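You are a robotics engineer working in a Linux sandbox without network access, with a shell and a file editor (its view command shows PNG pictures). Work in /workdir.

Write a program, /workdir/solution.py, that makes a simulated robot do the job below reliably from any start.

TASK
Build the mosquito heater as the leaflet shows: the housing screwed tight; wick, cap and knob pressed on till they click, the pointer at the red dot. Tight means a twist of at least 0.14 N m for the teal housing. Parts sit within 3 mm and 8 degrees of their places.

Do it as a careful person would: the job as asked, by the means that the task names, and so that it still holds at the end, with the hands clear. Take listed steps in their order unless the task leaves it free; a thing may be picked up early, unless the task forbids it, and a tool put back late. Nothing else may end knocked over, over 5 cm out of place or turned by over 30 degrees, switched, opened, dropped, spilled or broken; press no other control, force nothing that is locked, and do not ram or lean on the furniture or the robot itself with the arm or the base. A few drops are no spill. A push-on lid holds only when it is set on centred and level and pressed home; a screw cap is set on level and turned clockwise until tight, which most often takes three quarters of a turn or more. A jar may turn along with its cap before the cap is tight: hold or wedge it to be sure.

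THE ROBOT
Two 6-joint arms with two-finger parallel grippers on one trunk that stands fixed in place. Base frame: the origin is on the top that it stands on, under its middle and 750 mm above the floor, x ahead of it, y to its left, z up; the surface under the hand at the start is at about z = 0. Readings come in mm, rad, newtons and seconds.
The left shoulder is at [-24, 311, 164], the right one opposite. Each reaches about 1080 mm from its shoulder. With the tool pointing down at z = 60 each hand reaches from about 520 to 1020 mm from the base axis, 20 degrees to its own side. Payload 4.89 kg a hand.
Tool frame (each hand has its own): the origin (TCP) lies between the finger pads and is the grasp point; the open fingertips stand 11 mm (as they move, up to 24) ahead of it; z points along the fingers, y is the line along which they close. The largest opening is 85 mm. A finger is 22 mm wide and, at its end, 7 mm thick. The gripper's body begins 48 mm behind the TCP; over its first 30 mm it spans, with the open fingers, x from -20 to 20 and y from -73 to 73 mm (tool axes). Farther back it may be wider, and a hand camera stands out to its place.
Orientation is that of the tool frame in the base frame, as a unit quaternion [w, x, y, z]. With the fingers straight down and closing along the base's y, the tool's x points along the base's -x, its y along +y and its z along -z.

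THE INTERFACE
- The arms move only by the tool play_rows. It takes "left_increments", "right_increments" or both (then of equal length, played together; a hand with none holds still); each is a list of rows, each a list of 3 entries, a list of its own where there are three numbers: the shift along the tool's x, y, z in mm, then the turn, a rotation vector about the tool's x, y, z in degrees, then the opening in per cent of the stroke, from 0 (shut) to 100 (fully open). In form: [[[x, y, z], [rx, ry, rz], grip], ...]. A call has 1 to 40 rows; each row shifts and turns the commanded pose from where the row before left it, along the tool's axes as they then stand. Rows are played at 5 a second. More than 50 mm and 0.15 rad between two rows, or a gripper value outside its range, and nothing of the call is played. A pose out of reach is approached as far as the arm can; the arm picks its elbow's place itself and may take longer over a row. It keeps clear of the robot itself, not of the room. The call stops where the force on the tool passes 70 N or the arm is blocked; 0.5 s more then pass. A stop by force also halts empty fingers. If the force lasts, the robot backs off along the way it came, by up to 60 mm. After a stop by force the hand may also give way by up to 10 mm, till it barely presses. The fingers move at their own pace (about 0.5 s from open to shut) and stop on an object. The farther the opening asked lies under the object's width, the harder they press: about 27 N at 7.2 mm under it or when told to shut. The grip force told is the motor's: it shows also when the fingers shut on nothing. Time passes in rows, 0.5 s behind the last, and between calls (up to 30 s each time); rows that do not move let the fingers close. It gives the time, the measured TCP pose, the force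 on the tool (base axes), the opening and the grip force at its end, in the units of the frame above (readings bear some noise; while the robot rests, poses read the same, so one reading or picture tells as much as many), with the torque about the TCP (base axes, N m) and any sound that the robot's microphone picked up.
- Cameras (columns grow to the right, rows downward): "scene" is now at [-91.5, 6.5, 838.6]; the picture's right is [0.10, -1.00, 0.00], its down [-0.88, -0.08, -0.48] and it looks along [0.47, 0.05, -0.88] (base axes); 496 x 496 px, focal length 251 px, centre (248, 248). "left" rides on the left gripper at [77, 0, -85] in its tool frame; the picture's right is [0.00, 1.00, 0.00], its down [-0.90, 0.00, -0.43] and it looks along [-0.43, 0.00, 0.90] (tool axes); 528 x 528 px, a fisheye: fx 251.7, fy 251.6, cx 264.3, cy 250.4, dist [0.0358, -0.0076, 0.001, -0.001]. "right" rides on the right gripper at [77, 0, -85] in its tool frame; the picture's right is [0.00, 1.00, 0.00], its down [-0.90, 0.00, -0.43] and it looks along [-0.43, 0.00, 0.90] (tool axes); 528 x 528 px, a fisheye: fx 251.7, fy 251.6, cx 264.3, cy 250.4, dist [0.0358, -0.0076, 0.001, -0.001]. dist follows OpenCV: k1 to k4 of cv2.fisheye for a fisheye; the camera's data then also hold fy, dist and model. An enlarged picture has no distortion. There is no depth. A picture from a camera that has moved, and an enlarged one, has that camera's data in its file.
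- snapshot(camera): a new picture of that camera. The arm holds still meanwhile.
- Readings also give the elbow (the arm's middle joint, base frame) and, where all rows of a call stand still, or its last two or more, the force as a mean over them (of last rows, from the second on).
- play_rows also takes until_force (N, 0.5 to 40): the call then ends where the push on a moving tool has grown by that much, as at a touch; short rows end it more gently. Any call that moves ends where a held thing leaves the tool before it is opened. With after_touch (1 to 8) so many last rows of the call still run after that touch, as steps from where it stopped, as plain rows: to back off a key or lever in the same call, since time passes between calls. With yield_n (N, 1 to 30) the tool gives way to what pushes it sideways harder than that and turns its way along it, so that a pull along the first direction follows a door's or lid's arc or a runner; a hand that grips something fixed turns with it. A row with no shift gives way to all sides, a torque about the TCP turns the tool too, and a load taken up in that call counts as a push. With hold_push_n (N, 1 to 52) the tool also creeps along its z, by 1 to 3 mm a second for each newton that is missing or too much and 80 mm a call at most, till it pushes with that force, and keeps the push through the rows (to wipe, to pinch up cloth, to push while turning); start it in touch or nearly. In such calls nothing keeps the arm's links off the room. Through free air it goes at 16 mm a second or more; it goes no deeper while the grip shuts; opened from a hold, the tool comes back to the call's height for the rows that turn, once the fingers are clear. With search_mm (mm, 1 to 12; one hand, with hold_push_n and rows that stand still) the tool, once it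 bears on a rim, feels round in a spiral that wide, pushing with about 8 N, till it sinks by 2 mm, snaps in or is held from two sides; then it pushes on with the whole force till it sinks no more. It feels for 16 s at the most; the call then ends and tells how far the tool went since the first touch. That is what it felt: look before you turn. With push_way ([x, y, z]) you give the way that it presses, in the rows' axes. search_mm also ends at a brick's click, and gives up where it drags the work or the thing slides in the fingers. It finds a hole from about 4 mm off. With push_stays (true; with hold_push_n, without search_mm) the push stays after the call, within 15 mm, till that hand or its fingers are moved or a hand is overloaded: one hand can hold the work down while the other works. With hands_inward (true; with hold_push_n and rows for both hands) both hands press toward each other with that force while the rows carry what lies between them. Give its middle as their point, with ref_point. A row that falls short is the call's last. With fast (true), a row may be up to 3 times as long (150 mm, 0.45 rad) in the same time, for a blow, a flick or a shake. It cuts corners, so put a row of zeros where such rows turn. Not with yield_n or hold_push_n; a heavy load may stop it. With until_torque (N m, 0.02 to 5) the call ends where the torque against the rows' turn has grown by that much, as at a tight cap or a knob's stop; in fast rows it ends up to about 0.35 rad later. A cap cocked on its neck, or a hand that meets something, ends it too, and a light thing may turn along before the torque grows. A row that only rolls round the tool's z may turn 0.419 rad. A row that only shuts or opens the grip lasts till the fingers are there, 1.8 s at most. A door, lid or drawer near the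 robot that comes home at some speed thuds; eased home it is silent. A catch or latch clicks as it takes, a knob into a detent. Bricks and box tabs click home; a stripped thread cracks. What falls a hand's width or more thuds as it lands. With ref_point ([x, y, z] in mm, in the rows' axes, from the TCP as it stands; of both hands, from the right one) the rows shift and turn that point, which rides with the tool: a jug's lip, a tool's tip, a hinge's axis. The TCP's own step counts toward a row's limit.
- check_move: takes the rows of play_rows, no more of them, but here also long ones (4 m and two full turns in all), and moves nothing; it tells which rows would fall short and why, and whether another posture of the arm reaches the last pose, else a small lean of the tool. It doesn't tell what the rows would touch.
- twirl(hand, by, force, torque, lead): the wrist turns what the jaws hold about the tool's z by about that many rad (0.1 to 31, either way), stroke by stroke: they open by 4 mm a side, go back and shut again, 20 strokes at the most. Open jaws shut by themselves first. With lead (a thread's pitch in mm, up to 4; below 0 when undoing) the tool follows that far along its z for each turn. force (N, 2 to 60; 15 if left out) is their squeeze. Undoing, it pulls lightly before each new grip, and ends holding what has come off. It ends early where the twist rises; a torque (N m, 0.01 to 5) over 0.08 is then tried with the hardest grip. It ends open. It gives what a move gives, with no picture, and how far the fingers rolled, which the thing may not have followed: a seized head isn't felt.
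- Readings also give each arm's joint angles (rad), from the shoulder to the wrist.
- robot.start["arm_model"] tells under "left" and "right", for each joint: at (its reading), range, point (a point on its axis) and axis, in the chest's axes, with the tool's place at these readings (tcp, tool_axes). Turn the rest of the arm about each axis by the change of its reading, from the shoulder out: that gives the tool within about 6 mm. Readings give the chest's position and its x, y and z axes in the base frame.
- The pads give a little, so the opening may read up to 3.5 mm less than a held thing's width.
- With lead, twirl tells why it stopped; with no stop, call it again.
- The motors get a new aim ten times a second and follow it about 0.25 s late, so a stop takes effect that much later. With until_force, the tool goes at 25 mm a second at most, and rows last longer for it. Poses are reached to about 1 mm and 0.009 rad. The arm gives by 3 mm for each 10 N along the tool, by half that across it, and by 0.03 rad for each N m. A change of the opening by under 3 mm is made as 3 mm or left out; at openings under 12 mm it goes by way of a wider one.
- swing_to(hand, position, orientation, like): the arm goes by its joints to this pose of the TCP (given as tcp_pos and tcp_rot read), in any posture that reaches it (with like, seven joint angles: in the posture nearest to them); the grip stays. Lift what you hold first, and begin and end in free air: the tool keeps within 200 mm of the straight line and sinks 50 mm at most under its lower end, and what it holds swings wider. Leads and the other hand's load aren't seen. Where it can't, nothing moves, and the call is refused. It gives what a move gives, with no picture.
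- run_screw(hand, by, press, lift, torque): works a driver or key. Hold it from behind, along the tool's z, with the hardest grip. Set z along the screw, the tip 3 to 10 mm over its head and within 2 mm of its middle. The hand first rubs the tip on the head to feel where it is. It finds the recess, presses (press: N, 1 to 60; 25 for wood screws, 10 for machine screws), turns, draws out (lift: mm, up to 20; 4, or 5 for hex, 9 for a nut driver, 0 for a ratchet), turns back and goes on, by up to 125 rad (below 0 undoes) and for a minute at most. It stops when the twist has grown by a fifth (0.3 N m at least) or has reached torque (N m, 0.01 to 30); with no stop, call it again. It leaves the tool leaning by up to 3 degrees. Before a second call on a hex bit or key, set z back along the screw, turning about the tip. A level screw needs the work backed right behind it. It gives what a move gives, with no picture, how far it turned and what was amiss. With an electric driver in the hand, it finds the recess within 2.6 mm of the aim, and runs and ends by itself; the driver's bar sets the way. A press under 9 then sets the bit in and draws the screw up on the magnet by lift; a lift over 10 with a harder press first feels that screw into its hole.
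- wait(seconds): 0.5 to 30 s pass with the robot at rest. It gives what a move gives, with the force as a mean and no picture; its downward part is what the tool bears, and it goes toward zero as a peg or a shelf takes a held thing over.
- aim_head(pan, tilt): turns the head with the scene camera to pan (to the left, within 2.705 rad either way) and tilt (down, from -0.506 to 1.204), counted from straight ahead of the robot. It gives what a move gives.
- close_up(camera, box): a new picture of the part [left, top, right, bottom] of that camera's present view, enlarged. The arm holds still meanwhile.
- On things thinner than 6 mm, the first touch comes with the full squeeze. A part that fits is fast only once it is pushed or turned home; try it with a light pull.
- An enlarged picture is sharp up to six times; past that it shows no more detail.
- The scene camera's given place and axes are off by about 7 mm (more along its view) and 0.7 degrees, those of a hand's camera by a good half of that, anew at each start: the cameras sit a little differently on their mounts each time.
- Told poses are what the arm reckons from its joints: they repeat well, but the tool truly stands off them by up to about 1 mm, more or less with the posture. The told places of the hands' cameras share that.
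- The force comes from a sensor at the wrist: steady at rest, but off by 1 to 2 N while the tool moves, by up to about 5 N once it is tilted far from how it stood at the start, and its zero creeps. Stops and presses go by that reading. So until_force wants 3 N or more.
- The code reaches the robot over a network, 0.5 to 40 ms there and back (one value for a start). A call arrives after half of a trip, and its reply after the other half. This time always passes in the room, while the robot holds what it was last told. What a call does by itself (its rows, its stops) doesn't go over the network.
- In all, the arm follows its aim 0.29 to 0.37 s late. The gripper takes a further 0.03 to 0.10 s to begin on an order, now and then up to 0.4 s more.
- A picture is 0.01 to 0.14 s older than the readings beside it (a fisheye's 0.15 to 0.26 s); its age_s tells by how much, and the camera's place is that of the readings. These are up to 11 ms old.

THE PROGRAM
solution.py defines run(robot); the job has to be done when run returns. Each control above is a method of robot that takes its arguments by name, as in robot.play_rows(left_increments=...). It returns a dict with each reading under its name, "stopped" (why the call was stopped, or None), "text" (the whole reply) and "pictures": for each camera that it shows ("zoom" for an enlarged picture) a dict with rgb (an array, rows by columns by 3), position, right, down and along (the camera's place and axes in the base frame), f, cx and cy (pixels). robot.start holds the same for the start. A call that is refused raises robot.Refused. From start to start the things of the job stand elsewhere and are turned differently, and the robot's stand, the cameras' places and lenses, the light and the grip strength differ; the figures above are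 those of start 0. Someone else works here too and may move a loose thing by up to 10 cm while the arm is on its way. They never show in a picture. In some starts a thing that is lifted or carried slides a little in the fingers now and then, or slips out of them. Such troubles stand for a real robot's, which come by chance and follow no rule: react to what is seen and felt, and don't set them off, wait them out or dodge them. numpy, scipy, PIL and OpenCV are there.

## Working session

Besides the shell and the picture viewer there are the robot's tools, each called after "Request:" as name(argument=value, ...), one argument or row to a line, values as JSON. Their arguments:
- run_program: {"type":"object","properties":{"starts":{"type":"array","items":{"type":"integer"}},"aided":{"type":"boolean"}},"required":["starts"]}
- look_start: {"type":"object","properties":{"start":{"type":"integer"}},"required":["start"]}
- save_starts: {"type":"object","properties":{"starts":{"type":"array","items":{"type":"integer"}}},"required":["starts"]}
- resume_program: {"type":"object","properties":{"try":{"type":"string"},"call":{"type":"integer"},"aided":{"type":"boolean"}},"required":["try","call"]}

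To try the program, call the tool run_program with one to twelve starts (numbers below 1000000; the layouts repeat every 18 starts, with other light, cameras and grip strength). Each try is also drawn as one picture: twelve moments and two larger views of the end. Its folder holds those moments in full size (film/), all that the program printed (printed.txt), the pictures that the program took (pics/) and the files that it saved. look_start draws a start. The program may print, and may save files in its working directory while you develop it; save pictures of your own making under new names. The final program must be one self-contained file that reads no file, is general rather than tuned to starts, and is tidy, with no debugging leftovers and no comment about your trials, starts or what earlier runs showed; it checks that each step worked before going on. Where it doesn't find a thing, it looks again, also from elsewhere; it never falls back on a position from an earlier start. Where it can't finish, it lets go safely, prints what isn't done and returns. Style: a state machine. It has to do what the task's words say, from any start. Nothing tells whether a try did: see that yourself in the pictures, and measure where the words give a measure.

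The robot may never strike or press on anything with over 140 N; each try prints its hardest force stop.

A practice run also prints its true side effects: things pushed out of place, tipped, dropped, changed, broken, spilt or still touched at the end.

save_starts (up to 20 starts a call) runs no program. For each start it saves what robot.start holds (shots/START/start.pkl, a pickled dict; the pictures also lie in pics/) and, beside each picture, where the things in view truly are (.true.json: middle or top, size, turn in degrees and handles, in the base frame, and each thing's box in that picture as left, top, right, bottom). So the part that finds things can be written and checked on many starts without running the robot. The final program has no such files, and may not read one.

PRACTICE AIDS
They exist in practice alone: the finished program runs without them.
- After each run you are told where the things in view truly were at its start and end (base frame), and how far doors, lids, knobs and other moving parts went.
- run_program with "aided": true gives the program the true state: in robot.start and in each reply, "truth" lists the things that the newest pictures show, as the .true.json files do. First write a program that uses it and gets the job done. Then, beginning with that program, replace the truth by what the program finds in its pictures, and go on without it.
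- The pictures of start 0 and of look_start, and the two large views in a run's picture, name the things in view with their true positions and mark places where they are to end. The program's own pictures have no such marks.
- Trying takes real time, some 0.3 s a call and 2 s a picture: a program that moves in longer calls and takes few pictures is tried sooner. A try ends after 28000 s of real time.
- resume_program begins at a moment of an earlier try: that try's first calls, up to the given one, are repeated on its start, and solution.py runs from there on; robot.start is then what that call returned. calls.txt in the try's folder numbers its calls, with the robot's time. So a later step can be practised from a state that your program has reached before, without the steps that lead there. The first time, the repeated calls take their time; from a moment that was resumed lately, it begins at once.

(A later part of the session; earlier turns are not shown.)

```bash
cd /workdir && ls && wc -l src/*.py && cat mk.sh && cat tight.py
```

```text
cal0.py
cal15.pkl
calsim.py
caltest.py
dev.py
ed.py
final_v1.py
held_test.py
knobset.py
ktest.py
lg.sh
lg2.sh
lib0.py
main.py
mc.py
mk.sh
mkdrop.py
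mos.py
off.py
pics
prof.py
refine.py
replay.py
runs
sheet.py
shots
show.py
solution.py
src
src_old
src_v1
start0
tab.py
tight.py
v15.pkl
vt.py
  212 src/a_model.py
  377 src/b_vision.py
  292 src/c_arm.py
  288 src/d_scene.py
  643 src/e_job.py
   91 src/z_debug.py
 1903 total
#!/bin/bash
# mk.sh [run-folder call [extra.py]]: development build;  mk.sh final: clean build
if [ "$1" = final ]; then cat src/[a-e]_*.py > solution.py; else
cat src/[a-e]_*.py src/z_debug.py > solution.py
if [ -n "$2" ]; then python3 -c "import pickle;print('CALL=$2');print('BLOB=',repr(pickle.load(open('runs/$1/states.pkl','rb'))[$2]))" >> solution.py; fi
if [ -n "$3" ]; then cat $3 >> solution.py; fi
fi
python3 -c "import solution"

# ---- practice hook: leave parts in tight spots
_carry = Job.carry
DONE = set(); PLAN = []
def _c2(j):
    part, arm, sc, sh = j.part, j.arm, j.scene, j.part.shape
    if not PLAN:
        r = np.random.default_rng(int(abs(arm.mount[0, 3]) * 1e4)); PLAN.extend([r, set(r.choice([0, 1, 1, 1, 3, 3, 4, 4, 5, 6, 6, 6], 5, replace=False))])
    r, k = PLAN[0], PARTS.index(part)
    if k in DONE or k not in PLAN[1]: return _carry(j)
    DONE.add(k); pl = j.planner; obs = pl.obstacles[1:]
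    a, b = arm.frame[:3, 3], sc.seat(part, 0)[:3, 3]
    way = LYING if part is WICK or (r.random() < .5 and part is not CAP) else STANDING
    tries = 0
    for _ in range(4000):
        p = a + r.random() ** .7 * (b - a) + r.normal(0, 25, 3)
        P = resting(sh, sc.surface(p[None]), way); f = P[r.integers(len(P))]
        g = gaps(obs, to_world(f, sh.skin()) + Z).min()
        if not (0.5 < g < 5 and p[0] > 0): continue
        if pl.costs(pl.firm_grasps(f)).min() < 450: continue
        pitch = righting_pitch(j.held) - (62 if way else 0)
        yaws = np.array([heading(-f[:3, 2])]) if way else np.arange(0, 360, 15.)
        S = arm.unwound(stances_for(point_of(j.held, sh.middle), point_of(f, sh.middle), yaws, pitch))
        for z in range(2, 42, 4):
            c = pl.costs(S + z * UP) + crowding(gaps(pl.obstacles, to_world(tool_pose(S + z * UP) @ j.held, sh.skin())))
            if np.isfinite(c).any(): break
        else: continue
        if np.isinf(pl.costs(pl.shallow_grasps(f), working_hand(part.width, 7)).min()) and (not way or np.isinf(pl.costs(pl.end_grasps(f), working_hand(sh.height, 7)).min())): continue
        tries += 1
        if j.hover(S + z * UP, c, 25):
            arm.move(j.target, step=3, until_force=4)
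            print('DROP', part.name, way, point_of(f, sh.middle), 'from', z)
            arm.grip(part.width + 8); sc.loose[part] = f; j.let_go()
            raise Setback('left by the test hook')
        if tries > 6: break
    return _carry(j)
Job.carry = _c2
```

```bash
cd /workdir && cat src/a_model.py src/b_vision.py
```

```text
"""Builds the mosquito heater in the leaflet's order with two arms.

Things are found by fitting their outlines to pictures of the hand cameras,
which are first calibrated on the heater's foot. A state machine then takes
each part through: find, pick, carry, insert, fasten, inspect.
Lengths are in mm, angles in degrees, poses are 4 x 4 matrices in the base frame.
"""
import itertools
from dataclasses import dataclass, field, replace
from enum import Enum, auto

import cv2
import numpy as np
from scipy.optimize import least_squares
from scipy.spatial.transform import Rotation

X, Y, Z = np.eye(3)


class Setback(Exception):
    """A step did not work out; the state machine decides how to go on."""


# ---------------------------------------------------------------- geometry

def pose(place=(0, 0, 0), turn=np.eye(3)):
    """Pose(s) from place(s) and rotation matrix or matrices."""
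    place = np.asarray(place, float)
    out = np.zeros(np.broadcast_shapes(place.shape[:-1], turn.shape[:-2]) + (4, 4))
    out[..., :3, :3], out[..., :3, 3], out[..., 3, 3] = turn, place, 1
    return out


def about(axis, degrees):
    return Rotation.from_rotvec(np.multiply.outer(np.radians(degrees), axis)).as_matrix()


def shifted(frame, by):
    return pose(by) @ frame


def to_world(frame, points):
    return points @ np.swapaxes(frame[..., :3, :3], -1, -2) + frame[..., None, :3, 3]


def to_local(frame, points):
    return (points - frame[:3, 3]) @ frame[:3, :3]


def point_of(frame, point):
    return frame[..., :3, 3] + frame[..., :3, :3] @ point


def apart(a, b):
    """Level distance between points."""
    return np.linalg.norm(np.asarray(a)[..., :2] - np.asarray(b)[..., :2], axis=-1)


def unit(vectors):
    return vectors / (np.linalg.norm(vectors, axis=-1, keepdims=True) + 1e-12)


def heading(vector):
    return np.degrees(np.arctan2(vector[..., 1], vector[..., 0]))


def lean(frame):
    """Angle between a frame's z and the vertical."""
    return float(np.degrees(np.arccos(np.clip(frame[2, 2], -1, 1))))


def wrapped(degrees):
    return (degrees + 180) % 360 - 180


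def grid(*axes):
    return np.stack(np.meshgrid(*axes, indexing="ij"), -1).reshape(-1, len(axes))


# ------------------------------------------------------- the things' shapes

def line_marks(start, end, count):
    """Edge samples (point, tangent) along a straight line."""
    start, end = np.array(start, float), np.array(end, float)
    return [(start + (end - start) * (i + 0.5) / count, unit(end - start)) for i in range(count)]


def circle_marks(middle, radius, count):
    turns = about(Z, np.arange(count) * 360 / count)
    return [(np.add(middle, radius * t[:, 0]), t[:, 1]) for t in turns]


def square_marks(half, height, count):
    return [mark for t in about(Z, [0, 90, 180, 270])
            for mark in line_marks(t @ (half, -half, height), t @ (half, half, height), count)]


STANDING, LYING, UPSIDE_DOWN = 0, 90, 180


@dataclass
class Shape:
    """A thing in its own frame: z along its axis, from its underside."""
    colour: str
    tubes: list = field(default_factory=list)   # (inner radius, outer radius, from z, to z)
    rims: list = field(default_factory=list)    # circular edges (radius, z)
    marks: list = field(default_factory=list)   # other edges (point, tangent)
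    shoulder: float = 0                         # radius to which the top of the last tube is rounded

    @property
    def radius(self):
        return max(tube[1] for tube in self.tubes)

    @property
    def height(self):
        return max(self.tubes[-1][3] + self.shoulder, *(z for _, z in self.rims))

    @property
    def middle(self):
        return self.height / 2 * Z

    @property
    def reach(self):
        """Radius of the ball around its middle that holds it."""
        return float(np.hypot(self.radius, self.height / 2))

    @property
    def ways(self):
        """The leans at which it can rest."""
        return (STANDING, LYING, UPSIDE_DOWN) if self.tubes[-1][1] > self.height / 4 else (STANDING, LYING)

    def skin(self):
        """Points on its flanks and along its axis."""
        return np.array([point + z * Z for _, outer, low, high in self.tubes
                         for z in np.linspace(low, high, int((high - low) / 15) + 2)
                         for point in [0 * X, *(about(Z, np.arange(0, 360, 30)) @ (outer * X))]])

    def stacked(self, other, z):
        """This shape with another on its axis at height z."""
        return Shape(self.colour,
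                     self.tubes + [(a, b, z + low, z + high) for a, b, low, high in other.tubes],
                     self.rims + [(r, z + h) for r, h in other.rims], self.marks)


# The foot's frame has its origin under the collar and its x toward the dial.
DECK = 24.0
SHAFT = np.array([74.0, 0.0, DECK])
RED_DOT = SHAFT - 20 * Y
FOOT_MIDDLE = np.array([34.0, 0.0, DECK / 2])
FOOT_HALF = np.array([68.0, 30.0, DECK / 2])
DIAL = Shape("white", marks=circle_marks(RED_DOT, 3, 16) + circle_marks(SHAFT + 9 * Z, 3, 12)
             + [mark for t in about(Z, [20, 70, 120, 170, 220]) for side in (-0.6, 0.6)
                for mark in line_marks(SHAFT + t @ (17.3, side, 0), SHAFT + t @ (20.7, side, 0), 3)])
FOOT = replace(DIAL, tubes=[(20.8, 24.3, DECK, 36)], rims=[(20.8, 35.8), (21.6, 37), (23.6, 37), (24.3, 36)])

TRAY_HALF, TRAY_FLOOR, TRAY_RIM = 85.0, 5.0, 11.0
TRAY = Shape("grey", marks=square_marks(TRAY_HALF, TRAY_RIM, 12)
             + square_marks(TRAY_HALF - 4, TRAY_RIM, 6))
HOLDER_RADIUS, HOLDER_TOP, HOLDER_FLOOR = 14.0, 54.0, 8.0

# The leaflet's frame lies in the middle of its lower edge, with x toward its back.
LEAFLET_HALF, LEAFLET_LENGTH, LEAFLET_LEAN = 210.0, 297.0, about(Y, 27)
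LEAFLET = Shape("white", marks=line_marks(-LEAFLET_HALF * Y, LEAFLET_HALF * Y, 30)
                + [mark for y in (-LEAFLET_HALF, LEAFLET_HALF)
                   for mark in line_marks(y * Y, y * Y + LEAFLET_LEAN @ (100 * Z), 8)])


@dataclass(eq=False)
class Part:
    name: str
    shape: Shape
    width: float        # where it is gripped
    tips: float         # height on the part that the fingertips reach down to
    entry: float = 0    # height of its underside over the table where it starts to engage,
    rest: float = 0     # where it comes to rest,
    seat: float = 0     # and where it is home
    fastening: str = ""     # the state that follows once it rests there


PARTS = [
    Part("refill", Shape("yellow", [(0, 20.2, 0, 38), (0, 15, 38, 44), (4.1, 9, 46, 56)],
                         [(20.1, 0.5), (20.2, 17), (20.2, 35), (9, 46), (9, 56), (5.1, 56), (4.1, 55)]),
         width=40.4, tips=18, entry=37, rest=24, seat=24),
    Part("wick", Shape("dark", [(0, 3.5, 0, 46), (0, 7.5, 46, 55), (0, 3.5, 55, 79)],
                       [(3.4, 0.8), (7.5, 45.8), (7.1, 55), (3.5, 55), (3.5, 79), (2.5, 80)]),
         width=7, tips=57, entry=80, rest=35, seat=34, fastening="press"),
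    Part("housing", Shape("teal", [(25, 29, 0, 70.5), (4.35, 25.3, 70.5, 73.5)],
                          [(29, 0), (25.5, 0), (29, 70.5), (25.3, 70.5), (25.3, 73.5), (24.3, 74.5),
                           (5.35, 74.5), (4.35, 73.5)]),
         width=58, tips=46, entry=44, rest=30.5, seat=24.5, fastening="screw"),
    Part("ring", Shape("clay", [(4.35, 11, 0, 15)],
                       [(11, 0), (5.35, 0), (4.35, 1), (11, 15), (10, 16), (5.35, 16), (4.35, 15)]),
         width=22, tips=3, entry=114, rest=99, seat=99),
    Part("shield", Shape("grey", [(11.8, 14.85, 0, 17.2)],
                         [(14.85, 0), (12.6, 0), (11.8, 0.8), (14.85, 17.6), (14.45, 18), (12.6, 18),
                          (11.8, 17.2)]),
         width=29.7, tips=3, entry=115, rest=99, seat=99),
    Part("cap", Shape("white", [(25.5, 29.1, 0, 26), (8, 27.5, 26, 27.5)],
                      [(29.1, 0), (26, 0), (27.55, 27.5), (8, 30)]),
         width=58, tips=6, entry=99, rest=96.5, seat=95, fastening="press"),
    Part("knob", Shape("dark", [(0, 13.85, 0, 10), (0, 13.57, 10, 14.2)], [(13.85, 0)], shoulder=1.8),
         width=28, tips=3, entry=33, rest=25.5, seat=24, fastening="point"),
]
REFILL, WICK, HOUSING, RING, SHIELD, CAP, KNOB = PARTS
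COLLAR = Part("collar", FOOT, width=48.6, tips=DECK + 3)

POINTER_CORNERS = [(0.85, -1.45, 16.1), (12.2, -1.45, 16.1), (12.2, 1.45, 16.1), (0.85, 1.45, 16.1)]
POINTER = Shape("white", marks=[mark for i, count in enumerate((2, 10, 2, 10))
                                for mark in line_marks(POINTER_CORNERS[i - 1], POINTER_CORNERS[i], count)])
POINTED_KNOB = replace(KNOB.shape, marks=POINTER.marks)


# ------------------------------------------------------------------ vision

class View:
    """An enlarged picture of a hand camera, with the camera's mounting error taken out."""

    def __init__(self, picture, mount):
        axes = np.column_stack([picture[k] for k in ("right", "down", "along")])
        self.told = pose(picture["position"], Rotation.from_matrix(axes).as_matrix())
        self.mount = mount
        self.focal = picture["f"]
        self.centre = np.array([picture["cx"], picture["cy"]]) - 0.5
        self.rgb = np.asarray(picture["rgb"], np.float32)
        self.tone = np.sqrt(self.rgb + 4)
        self.free = np.ones(self.rgb.shape[:2], np.float32)
        self._edges, self._colours = {}, {}

    @property
    def camera(self):
        return self.told @ self.mount

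    @property
    def eye(self):
        return self.camera[:3, 3]

    def project(self, points):
        local = to_local(self.camera, points)
        return self.centre + self.focal * local[..., :2] / np.maximum(local[..., 2:], 1)

    def scale(self, point):
        """Pixels per mm at a point."""
        return self.focal / max(to_local(self.camera, point)[2], 30)

    def block(self, points):
        """Leave out what the convex hull of these points covers."""
        hull = cv2.convexHull(np.clip(self.project(points), -5000, 5000).astype(np.int32))
        cv2.fillConvexPoly(self.free, hull, 0)

    @staticmethod
    def sample(image, pixels):
        flat = pixels.reshape(-1, 2).astype(np.float32)
        rows = np.resize(flat, (len(flat) // 4096 + 1, min(len(flat), 4096), 2))
        values = cv2.remap(image, rows, None, cv2.INTER_LINEAR).reshape((-1,) + image.shape[2:])
        return values[:len(flat)].reshape(pixels.shape[:-1] + image.shape[2:])

    def edges(self, blur):
        """Saturating edge strength, as a vector at twice the gradient's angle."""
        level = max(round(2 * np.log2(blur)), 0)
        if level not in self._edges:
            sigma = 2 ** (level / 2)
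            smooth = cv2.GaussianBlur(self.tone, (0, 0), sigma) * sigma / 8
            gx, gy = cv2.Sobel(smooth, -1, 1, 0), cv2.Sobel(smooth, -1, 0, 1)
            xx, yy, xy = (gx * gx).sum(2), (gy * gy).sum(2), (gx * gy).sum(2)
            size = np.sqrt(xx + yy + 1e-9)
            self._edges[level] = np.dstack([xx - yy, 2 * xy]) / (size * (size + 0.35))[..., None]
        return self._edges[level]

    def colour(self, name):
        """Mask of a colour class; the tests are loose, for the light varies."""
        if not self._colours:
            smooth = cv2.GaussianBlur(self.rgb, (0, 0), 1) + 3
            r, g, b = np.moveaxis(smooth, 2, 0)
            grey = smooth.max(2) < 1.45 * smooth.min(2)
            masks = {
                "yellow": (b < 0.36 * g) & (r > 0.95 * g) & (r < 1.7 * g),
                "teal": (g > 1.35 * r) & (b > 1.25 * r),
                "clay": (r > 1.5 * g) & (b > 0.45 * g),
                "red": (r > 1.7 * g) & (b > 0.7 * g),
                "grey": grey,
                "white": grey & (g > 0.75 * np.median(g)),
                "dark": grey & (g < 1.1 * np.median(g)),
            }
            self._colours = {key: mask.astype(np.float32) for key, mask in masks.items()}
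        return self._colours[name]

    def shows(self, name, points):
        return self.sample(self.colour(name), self.project(points))

    def warmth(self, points):
        red, _, blue = np.moveaxis(self.sample(self.rgb, self.project(points)), -1, 0)
        return (red - blue) / (red + blue + 6)


def hidden_by(tubes, points, eye):
    """Which points lie behind the tubes as seen from eye, all in the tubes' frame."""
    way = eye - points
    rise = np.where(np.abs(way[..., 2]) < 1e-6, 1e-6, way[..., 2])
    a = (way[..., :2] ** 2).sum(-1) + 1e-9
    b = (way[..., :2] * points[..., :2]).sum(-1)
    c = (points[..., :2] ** 2).sum(-1)
    hidden = np.zeros(a.shape, bool)
    for inner, outer, low, high in tubes:
        t0, t1 = (low + 0.1 - points[..., 2]) / rise, (high - 0.1 - points[..., 2]) / rise
        t0, t1 = np.maximum(np.minimum(t0, t1), 0), np.minimum(np.maximum(t0, t1), 1)
        near, first, last = (c + t * (2 * b + a * t) for t in (np.clip(-b / a, t0, t1), t0, t1))
        hidden |= (t1 > t0) & (near < (outer - 0.2) ** 2) & (np.maximum(first, last) > (inner + 0.2) ** 2)
    return hidden


def shoulder_outline(shape, eyes, density):
    """A rounded shoulder shows an edge only where the line of sight grazes it."""
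    _, radius, _, z = shape.tubes[-1]
    outward, tangents, _ = about(Z, np.arange(0, 360, 15 / density)).transpose(2, 0, 1)
    core = (radius - shape.shoulder) * outward + z * Z
    normals = unit(np.cross(tangents, eyes[:, None] - core)) * np.sign(eyes[:, None, 2:] - z)
    return core + shape.shoulder * normals, np.broadcast_to(tangents, normals.shape), normals[..., 2] > -0.05


def outline(shape, poses, eye, density=1.0):
    """Edge points, tangents and their visibility for each pose of a shape."""
    marks = list(shape.marks)
    for radius, z in shape.rims:
        marks += circle_marks((0, 0, z), radius, int(density * (10 + 0.8 * radius)))
    marks = np.broadcast_to(np.array(marks, np.float32), (len(poses), len(marks), 2, 3))
    points, tangents = [marks[:, :, 0]], [marks[:, :, 1]]
    eyes = np.einsum("ni,nij->nj", eye - poses[:, :3, 3], poses[:, :3, :3]).astype(np.float32)
    bearing, distance = np.arctan2(eyes[:, 1], eyes[:, 0]), np.hypot(eyes[:, 0], eyes[:, 1])
    for (_, radius, low, high), side in itertools.product(shape.tubes, (-1, 1)):
        angle = (bearing + side * np.arccos(radius / np.maximum(distance, radius)))[:, None]
        z = np.linspace(low, high, int(density * (high - low) / 5) + 2, dtype=np.float32)[1:-1]
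        flank = np.stack(np.broadcast_arrays(radius * np.cos(angle), radius * np.sin(angle), z), -1)
        points.append(flank)
        tangents.append(np.broadcast_to(Z, flank.shape))
    points, tangents = np.concatenate(points, 1), np.concatenate(tangents, 1)
    edges = points, tangents, ~hidden_by(shape.tubes, points, eyes[:, None])
    if shape.shoulder:
        edges = [np.concatenate(pair, 1) for pair in zip(edges, shoulder_outline(shape, eyes, density))]
    return edges


def drawn(view, poses, points, tangents):
    """Pixels and edge normals of outline points."""
    pixels = view.project(to_world(poses, points))
    along = unit(view.project(to_world(poses, points + 0.1 * tangents)) - pixels)
    return pixels, along[..., ::-1] * (1, -1)


def likeness(view, shape, poses, blur):
    """How well the picture's edges, blurred by so many pixels, follow the outline at each pose."""
    scores = []
    for batch in np.array_split(poses, len(poses) // 1500 + 1):
        points, tangents, visible = outline(shape, batch, view.eye)
        pixels, normals = drawn(view, batch, points, tangents)
        seen = visible * view.sample(view.free, pixels)
        edge = view.sample(view.edges(blur), pixels)
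        nx, ny = normals[..., 0], normals[..., 1]
        match = edge[..., 0] * (nx * nx - ny * ny) + edge[..., 1] * 2 * nx * ny
        scores.append((match * seen).sum(1) / (0.7 * seen.sum(1) + 0.3 * visible.sum(1) + 1))
    return np.concatenate(scores)


def colour_share(view, shape, poses):
    """Share of a round shape's surface that shows its colour, for each pose."""
    points = np.array([((inner + 3 * outer) / 4 * np.cos(a), (inner + 3 * outer) / 4 * np.sin(a), z)
                       for inner, outer, low, high in shape.tubes
                       for z in (0.7 * low + 0.3 * high, high - 1) for a in np.arange(5) * 0.4 * np.pi])
    return view.shows(shape.colour, to_world(poses, points)).mean(1)


@dataclass
class Freedom:
    """The ways in which a pose may vary, each counted in mm."""
    shifts: tuple
    turns: tuple = ()
    pivot: tuple = (0, 0, 0)    # in the thing's frame
    lever: float = 30.0         # turns count as the travel at this distance

    def __len__(self):
        return len(self.shifts) + len(self.turns)

    def vary(self, frame, amounts):
        amounts, count = np.atleast_2d(amounts), len(self.shifts)
        turn = Rotation.from_rotvec(
            amounts[:, count:] @ np.reshape(self.turns, (-1, 3)) / self.lever).as_matrix() @ frame[:3, :3]
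        pivot = frame[:3, :3] @ self.pivot + frame[:3, 3]
        return pose(pivot + amounts[:, :count] @ np.array(self.shifts) - turn @ self.pivot, turn)

    def around(self, frame, spans, step):
        return self.vary(frame, grid(*(step * np.arange(-(s // step), s // step + 1) for s in spans)))


@dataclass
class Fit:
    """A pose found in a picture, with the edge points that bear it out."""
    frame: np.ndarray
    score: float = 0.0      # likeness at the finest scale
    support: float = 0.0    # share of the outline that lies on an edge
    points: np.ndarray = None
    pixels: np.ndarray = None
    normals: np.ndarray = None

    @property
    def evidence(self):
        """Grows with the length of outline that matches, so that unlike poses can be compared."""
        return (self.score - 0.2) * len(self.points) / self.support if self.support else -np.inf

    def convinces(self, score=0.33, support=0.65):
        return self.score >= score and self.support >= support

    def misses(self, view, frame):
        """Distance in pixels of each edge point from its outline at this pose."""
        return ((view.project(to_world(frame, self.points)) - self.pixels) * self.normals).sum(-1)


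def nearest_edges(view, shape, frame, window):
    """Pair the outline with the edges within a window (pixels) of it."""
    points, tangents, visible = (v[0] for v in outline(shape, frame[None], view.eye, 2.0))
    pixels, normals = drawn(view, frame, points, tangents)
    seen = visible & (view.sample(view.free, pixels) > 0.9)
    points, pixels, normals = points[seen], pixels[seen], normals[seen]
    if len(points) < 12:
        return Fit(frame, 0, 0, points, pixels, normals)
    offsets = 0.5 * np.arange(-int(2 * window) - 3, int(2 * window) + 4)
    across = pixels[:, None] + offsets[:, None] * normals[:, None]
    sideways = (normals[:, ::-1] * (1, -1))[:, None]
    smooth = cv2.GaussianBlur(view.tone, (0, 0), 0.8)
    profile = np.mean([view.sample(smooth, across + s * sideways) for s in (-2, -1, 0, 1, 2)], 0)
    slope = np.linalg.norm(profile[:, 2:] - profile[:, :-2], axis=-1)
    before, here, after, offsets = slope[:, :-2], slope[:, 1:-1], slope[:, 2:], offsets[2:-2]
    peaks = (here >= before) & (here > after) & (here > 0.12)
    best = np.arange(len(here)), (peaks * np.sqrt(here) * np.exp(-(offsets / window) ** 2)).argmax(1)
    bend = np.minimum(before[best] - 2 * here[best] + after[best], -1e-6)
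    offset = offsets[best[1]] + 0.25 * (before[best] - after[best]) / bend
    found = peaks[best]
    return Fit(frame, 0, found.sum() / max(seen.sum(), 0.3 * visible.sum()), points[found],
               (pixels + offset[:, None] * normals)[found], normals[found])


def polish(view, shape, frame, freedom):
    """Draw a nearly right pose onto the picture's edges."""
    scale = view.scale(frame[:3, 3])
    for window in (0.7, 0.5, 0.35, 0.35):
        fit = nearest_edges(view, shape, frame, max(window * scale, 1.2))
        if len(fit.points) < 12:
            return Fit(frame)
        miss = fit.misses(view, frame) / scale
        slopes = (fit.misses(view, freedom.vary(frame, 0.01 * np.eye(len(freedom)))) / scale - miss) / 0.01
        weighted = slopes / (1 + (miss / max(0.15, 0.5 / scale)) ** 2)
        step = np.linalg.solve(weighted @ slopes.T + 0.02 * np.eye(len(freedom)), -weighted @ miss)
        frame = freedom.vary(frame, step)[0]
    fit.frame, fit.score = frame, float(likeness(view, shape, frame[None], 0.25 * scale)[0])
    return fit


def best_of(fits):
    """Of the fits that score about the best, the one with the most evidence."""
    top = max(fit.score for fit in fits)
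    return max((fit for fit in fits if fit.score >= top - 0.05), key=lambda fit: fit.evidence)


def best_fit(view, shape, poses, freedom, step, keep=8):
    """Search coarse to fine, from poses that lie about one step apart."""
    if not len(poses):
        return Fit(pose())
    scale = view.scale(poses[:, :3, 3].mean(0))
    neighbours = grid(*[(-1, 0, 1)] * len(freedom))
    while True:
        scores = likeness(view, shape, poses, 0.5 * step * scale)
        ranked = poses[np.argsort(-scores)[:50 * keep]]
        if step * scale < 0.8 or step < 0.3:
            return best_of([polish(view, shape, frame, freedom) for frame in ranked[:2]])
        kept = []
        while len(ranked) and len(kept) < keep:
            kept.append(ranked[0])
            gap = np.abs((ranked - ranked[0]) * (freedom.lever, freedom.lever, freedom.lever, 1))
            ranked = ranked[gap.max((1, 2)) > 0.9 * step]
        step *= 0.6
        poses = np.concatenate([freedom.vary(frame, step * neighbours) for frame in kept])


def places_near(middle, radius, step):
    """Points on the table's top around a middle."""
    span = np.arange(-radius, radius + step / 2, step)
    places = grid(span, span, [0.0])
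    return places[apart(places, 0 * X) <= radius] + (*middle[:2], 0)


DEPTH_STRIDE = 4    # a shift along the line of sight shows so much less than one across it
FLAT, UPRIGHT = Freedom((X, Y)), Freedom((X, Y, Z))
FOOT_FREEDOM = Freedom((X, Y), (Z,), FOOT_MIDDLE, 40)


def find_foot(view, shape, near, radius, calibrated):
    """Look for the foot, starting from its red dot. An uncalibrated camera sees it at a wrong height."""
    poses, turns = [], about(Z, np.arange(0, 360, 2))
    for z in [0] if calibrated else range(-24, 25, 8):
        dots = places_near(near, radius, 2) + (DECK + z) * Z
        for dot in dots[view.shows("red", dots) > 0.5]:
            if view.shows("grey", dot + turns[::20] @ (6 * X)).mean() > 0.6:
                poses.extend(pose(dot - turns @ RED_DOT, turns))
    freedom = FOOT_FREEDOM if calibrated else replace(FOOT_FREEDOM, shifts=UPRIGHT.shifts)
    return best_fit(view, shape, np.array(poses), freedom, 2)


def find_tray(view, near):
    places = places_near(near, 110, 4)
    floor = grid([-50, 0, 50], [-50, 0, 50], [TRAY_FLOOR])
    places = places[view.shows("grey", places[:, None] + floor).mean(1) > 0.5]
    poses = pose(places[:, None], about(Z, np.arange(-45, 45, 3))).reshape(-1, 4, 4)
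    return best_fit(view, TRAY, poses, Freedom((X, Y), (Z,), lever=TRAY_HALF), 4)


def find_leaflet(view, near):
    poses = pose(places_near(near, 120, 5)[:, None], about(Z, np.arange(-16, 17, 2))).reshape(-1, 4, 4)
    edge = grid([0], np.linspace(-0.9, 0.9, 9) * LEAFLET_HALF, [0])
    paper, table = (np.median(view.warmth(to_world(poses, edge + x * X)), 1) for x in (12, -12))
    contrast = table - paper
    return best_fit(view, LEAFLET, poses[contrast >= 0.4 * contrast.max()],
                    Freedom((X, Y), (Z,), lever=0.7 * LEAFLET_HALF), 5)


def resting(shape, places, way):
    """Poses of a round shape that rests in one of the three ways with its middle over the places."""
    turns = about(Z, np.arange(0, 360, 150 / shape.reach) if way == LYING else [0]) @ about(Y, way)
    lift = shape.radius if way == LYING else shape.height / 2
    return pose(places[:, None] + lift * Z - turns @ shape.middle, turns).reshape(-1, 4, 4)


def with_pointer(view, fit, freedom):
    """A knob's fit turned so that its x lies along the white pointer; void where there is none."""
    frames = fit.frame @ pose(turn=about(Z, np.arange(360)))
    scores = likeness(view, POINTER, frames, 0.5 * view.scale(fit.frame[:3, 3]))
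    rivals = np.roll(scores, -scores.argmax())[35:-35]
    if scores.max() < max(0.2, 1.5 * rivals.max()):
        return Fit(fit.frame)
    frame = frames[scores.argmax()]
    return polish(view, POINTED_KNOB, frame, replace(freedom, turns=(*freedom.turns, frame[:3, 2])))


def is_part(part, fit, surely=False):
    """The wick is thin and dark, so its edges are fainter than those of the other parts."""
    if part is WICK:
        return fit.convinces(0.33, 0.62) if surely else fit.convinces(0.24, 0.55)
    return fit.convinces(0.47, 0.84) if surely else fit.convinces()


def fit_loose(view, part, guess, spans):
    """A loose part's pose within spans (x, y, z) of a guess; it may lean on something.

    With no span in z it keeps the guess's height, unless the picture speaks against that.
    """
    shape, poses = part.shape, UPRIGHT.around(guess, spans, 1.5)
    fit, freedom = best_fit(view, shape, poses, UPRIGHT, 1.5), UPRIGHT
    doubt = max(2.5, 0.014 * np.linalg.norm(guess[:3, 3] - view.eye))
    if not spans[2]:
        level = best_fit(view, shape, poses, FLAT, 1.5)
        if abs((fit.frame - guess)[2, 3]) < doubt or fit.score < level.score + 0.03:
            fit, freedom = level, FLAT
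    on_end = not 1 < lean(guess) < 179
    if not (on_end and is_part(part, fit, surely=True)):
        free = Freedom((X, Y, Z), tuple(guess[:3, :2].T), shape.middle, shape.reach)
        leaning = best_fit(view, shape, poses, free, 2.5, keep=4)
        if leaning.score > fit.score + (0.08 if on_end else 0):
            fit, freedom = leaning, free
    return with_pointer(view, fit, freedom) if part is KNOB and lean(fit.frame) < 45 else fit


def fit_gripped(view, part, guess, pads):
    """A part's pose between the pads. It counts as slid only where the picture calls for that."""
    x, y, z = pads[:3, :3].T
    pointed = part is KNOB and guess[:3, 2] @ z < -0.85
    shape = POINTED_KNOB if pointed else part.shape
    swivel = Freedom((x, y), (y,), to_local(guess, pads[:3, 3]), shape.reach)
    ray = unit(point_of(guess, shape.middle) - view.eye)
    slide = Freedom((np.cross(y, ray), y, DEPTH_STRIDE * ray))
    both = Freedom(slide.shifts, (y,), shape.middle, shape.reach)
    step, ranked = 0.5 + shape.reach / 40, []
    for freedom, spans, handicap in ((swivel, None, 0), (slide, (14, 0, 4), 0.02),
                                     (swivel, (0, 0, 0.7 * shape.reach), 0.03),
                                     (both, (18, 0, 5, 0.6 * shape.reach), 0.05)):
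        fit = (best_fit(view, shape, freedom.around(guess, spans, step), freedom, step) if spans
               else polish(view, shape, guess, freedom))
        fit = with_pointer(view, fit, freedom) if pointed else fit
        shift = point_of(fit.frame, swivel.pivot) - pads[:3, 3]
        across, deep = abs(shift @ slide.shifts[0]), abs(shift @ ray)
        handicap += 0.05 * (not spans and abs(shift @ x) > 0.7) + 0.1 * (deep > 0.7 + 3 * across)
        ranked.append((fit.score - handicap, fit))
    return max(ranked, key=lambda entry: entry[0])[1]
```

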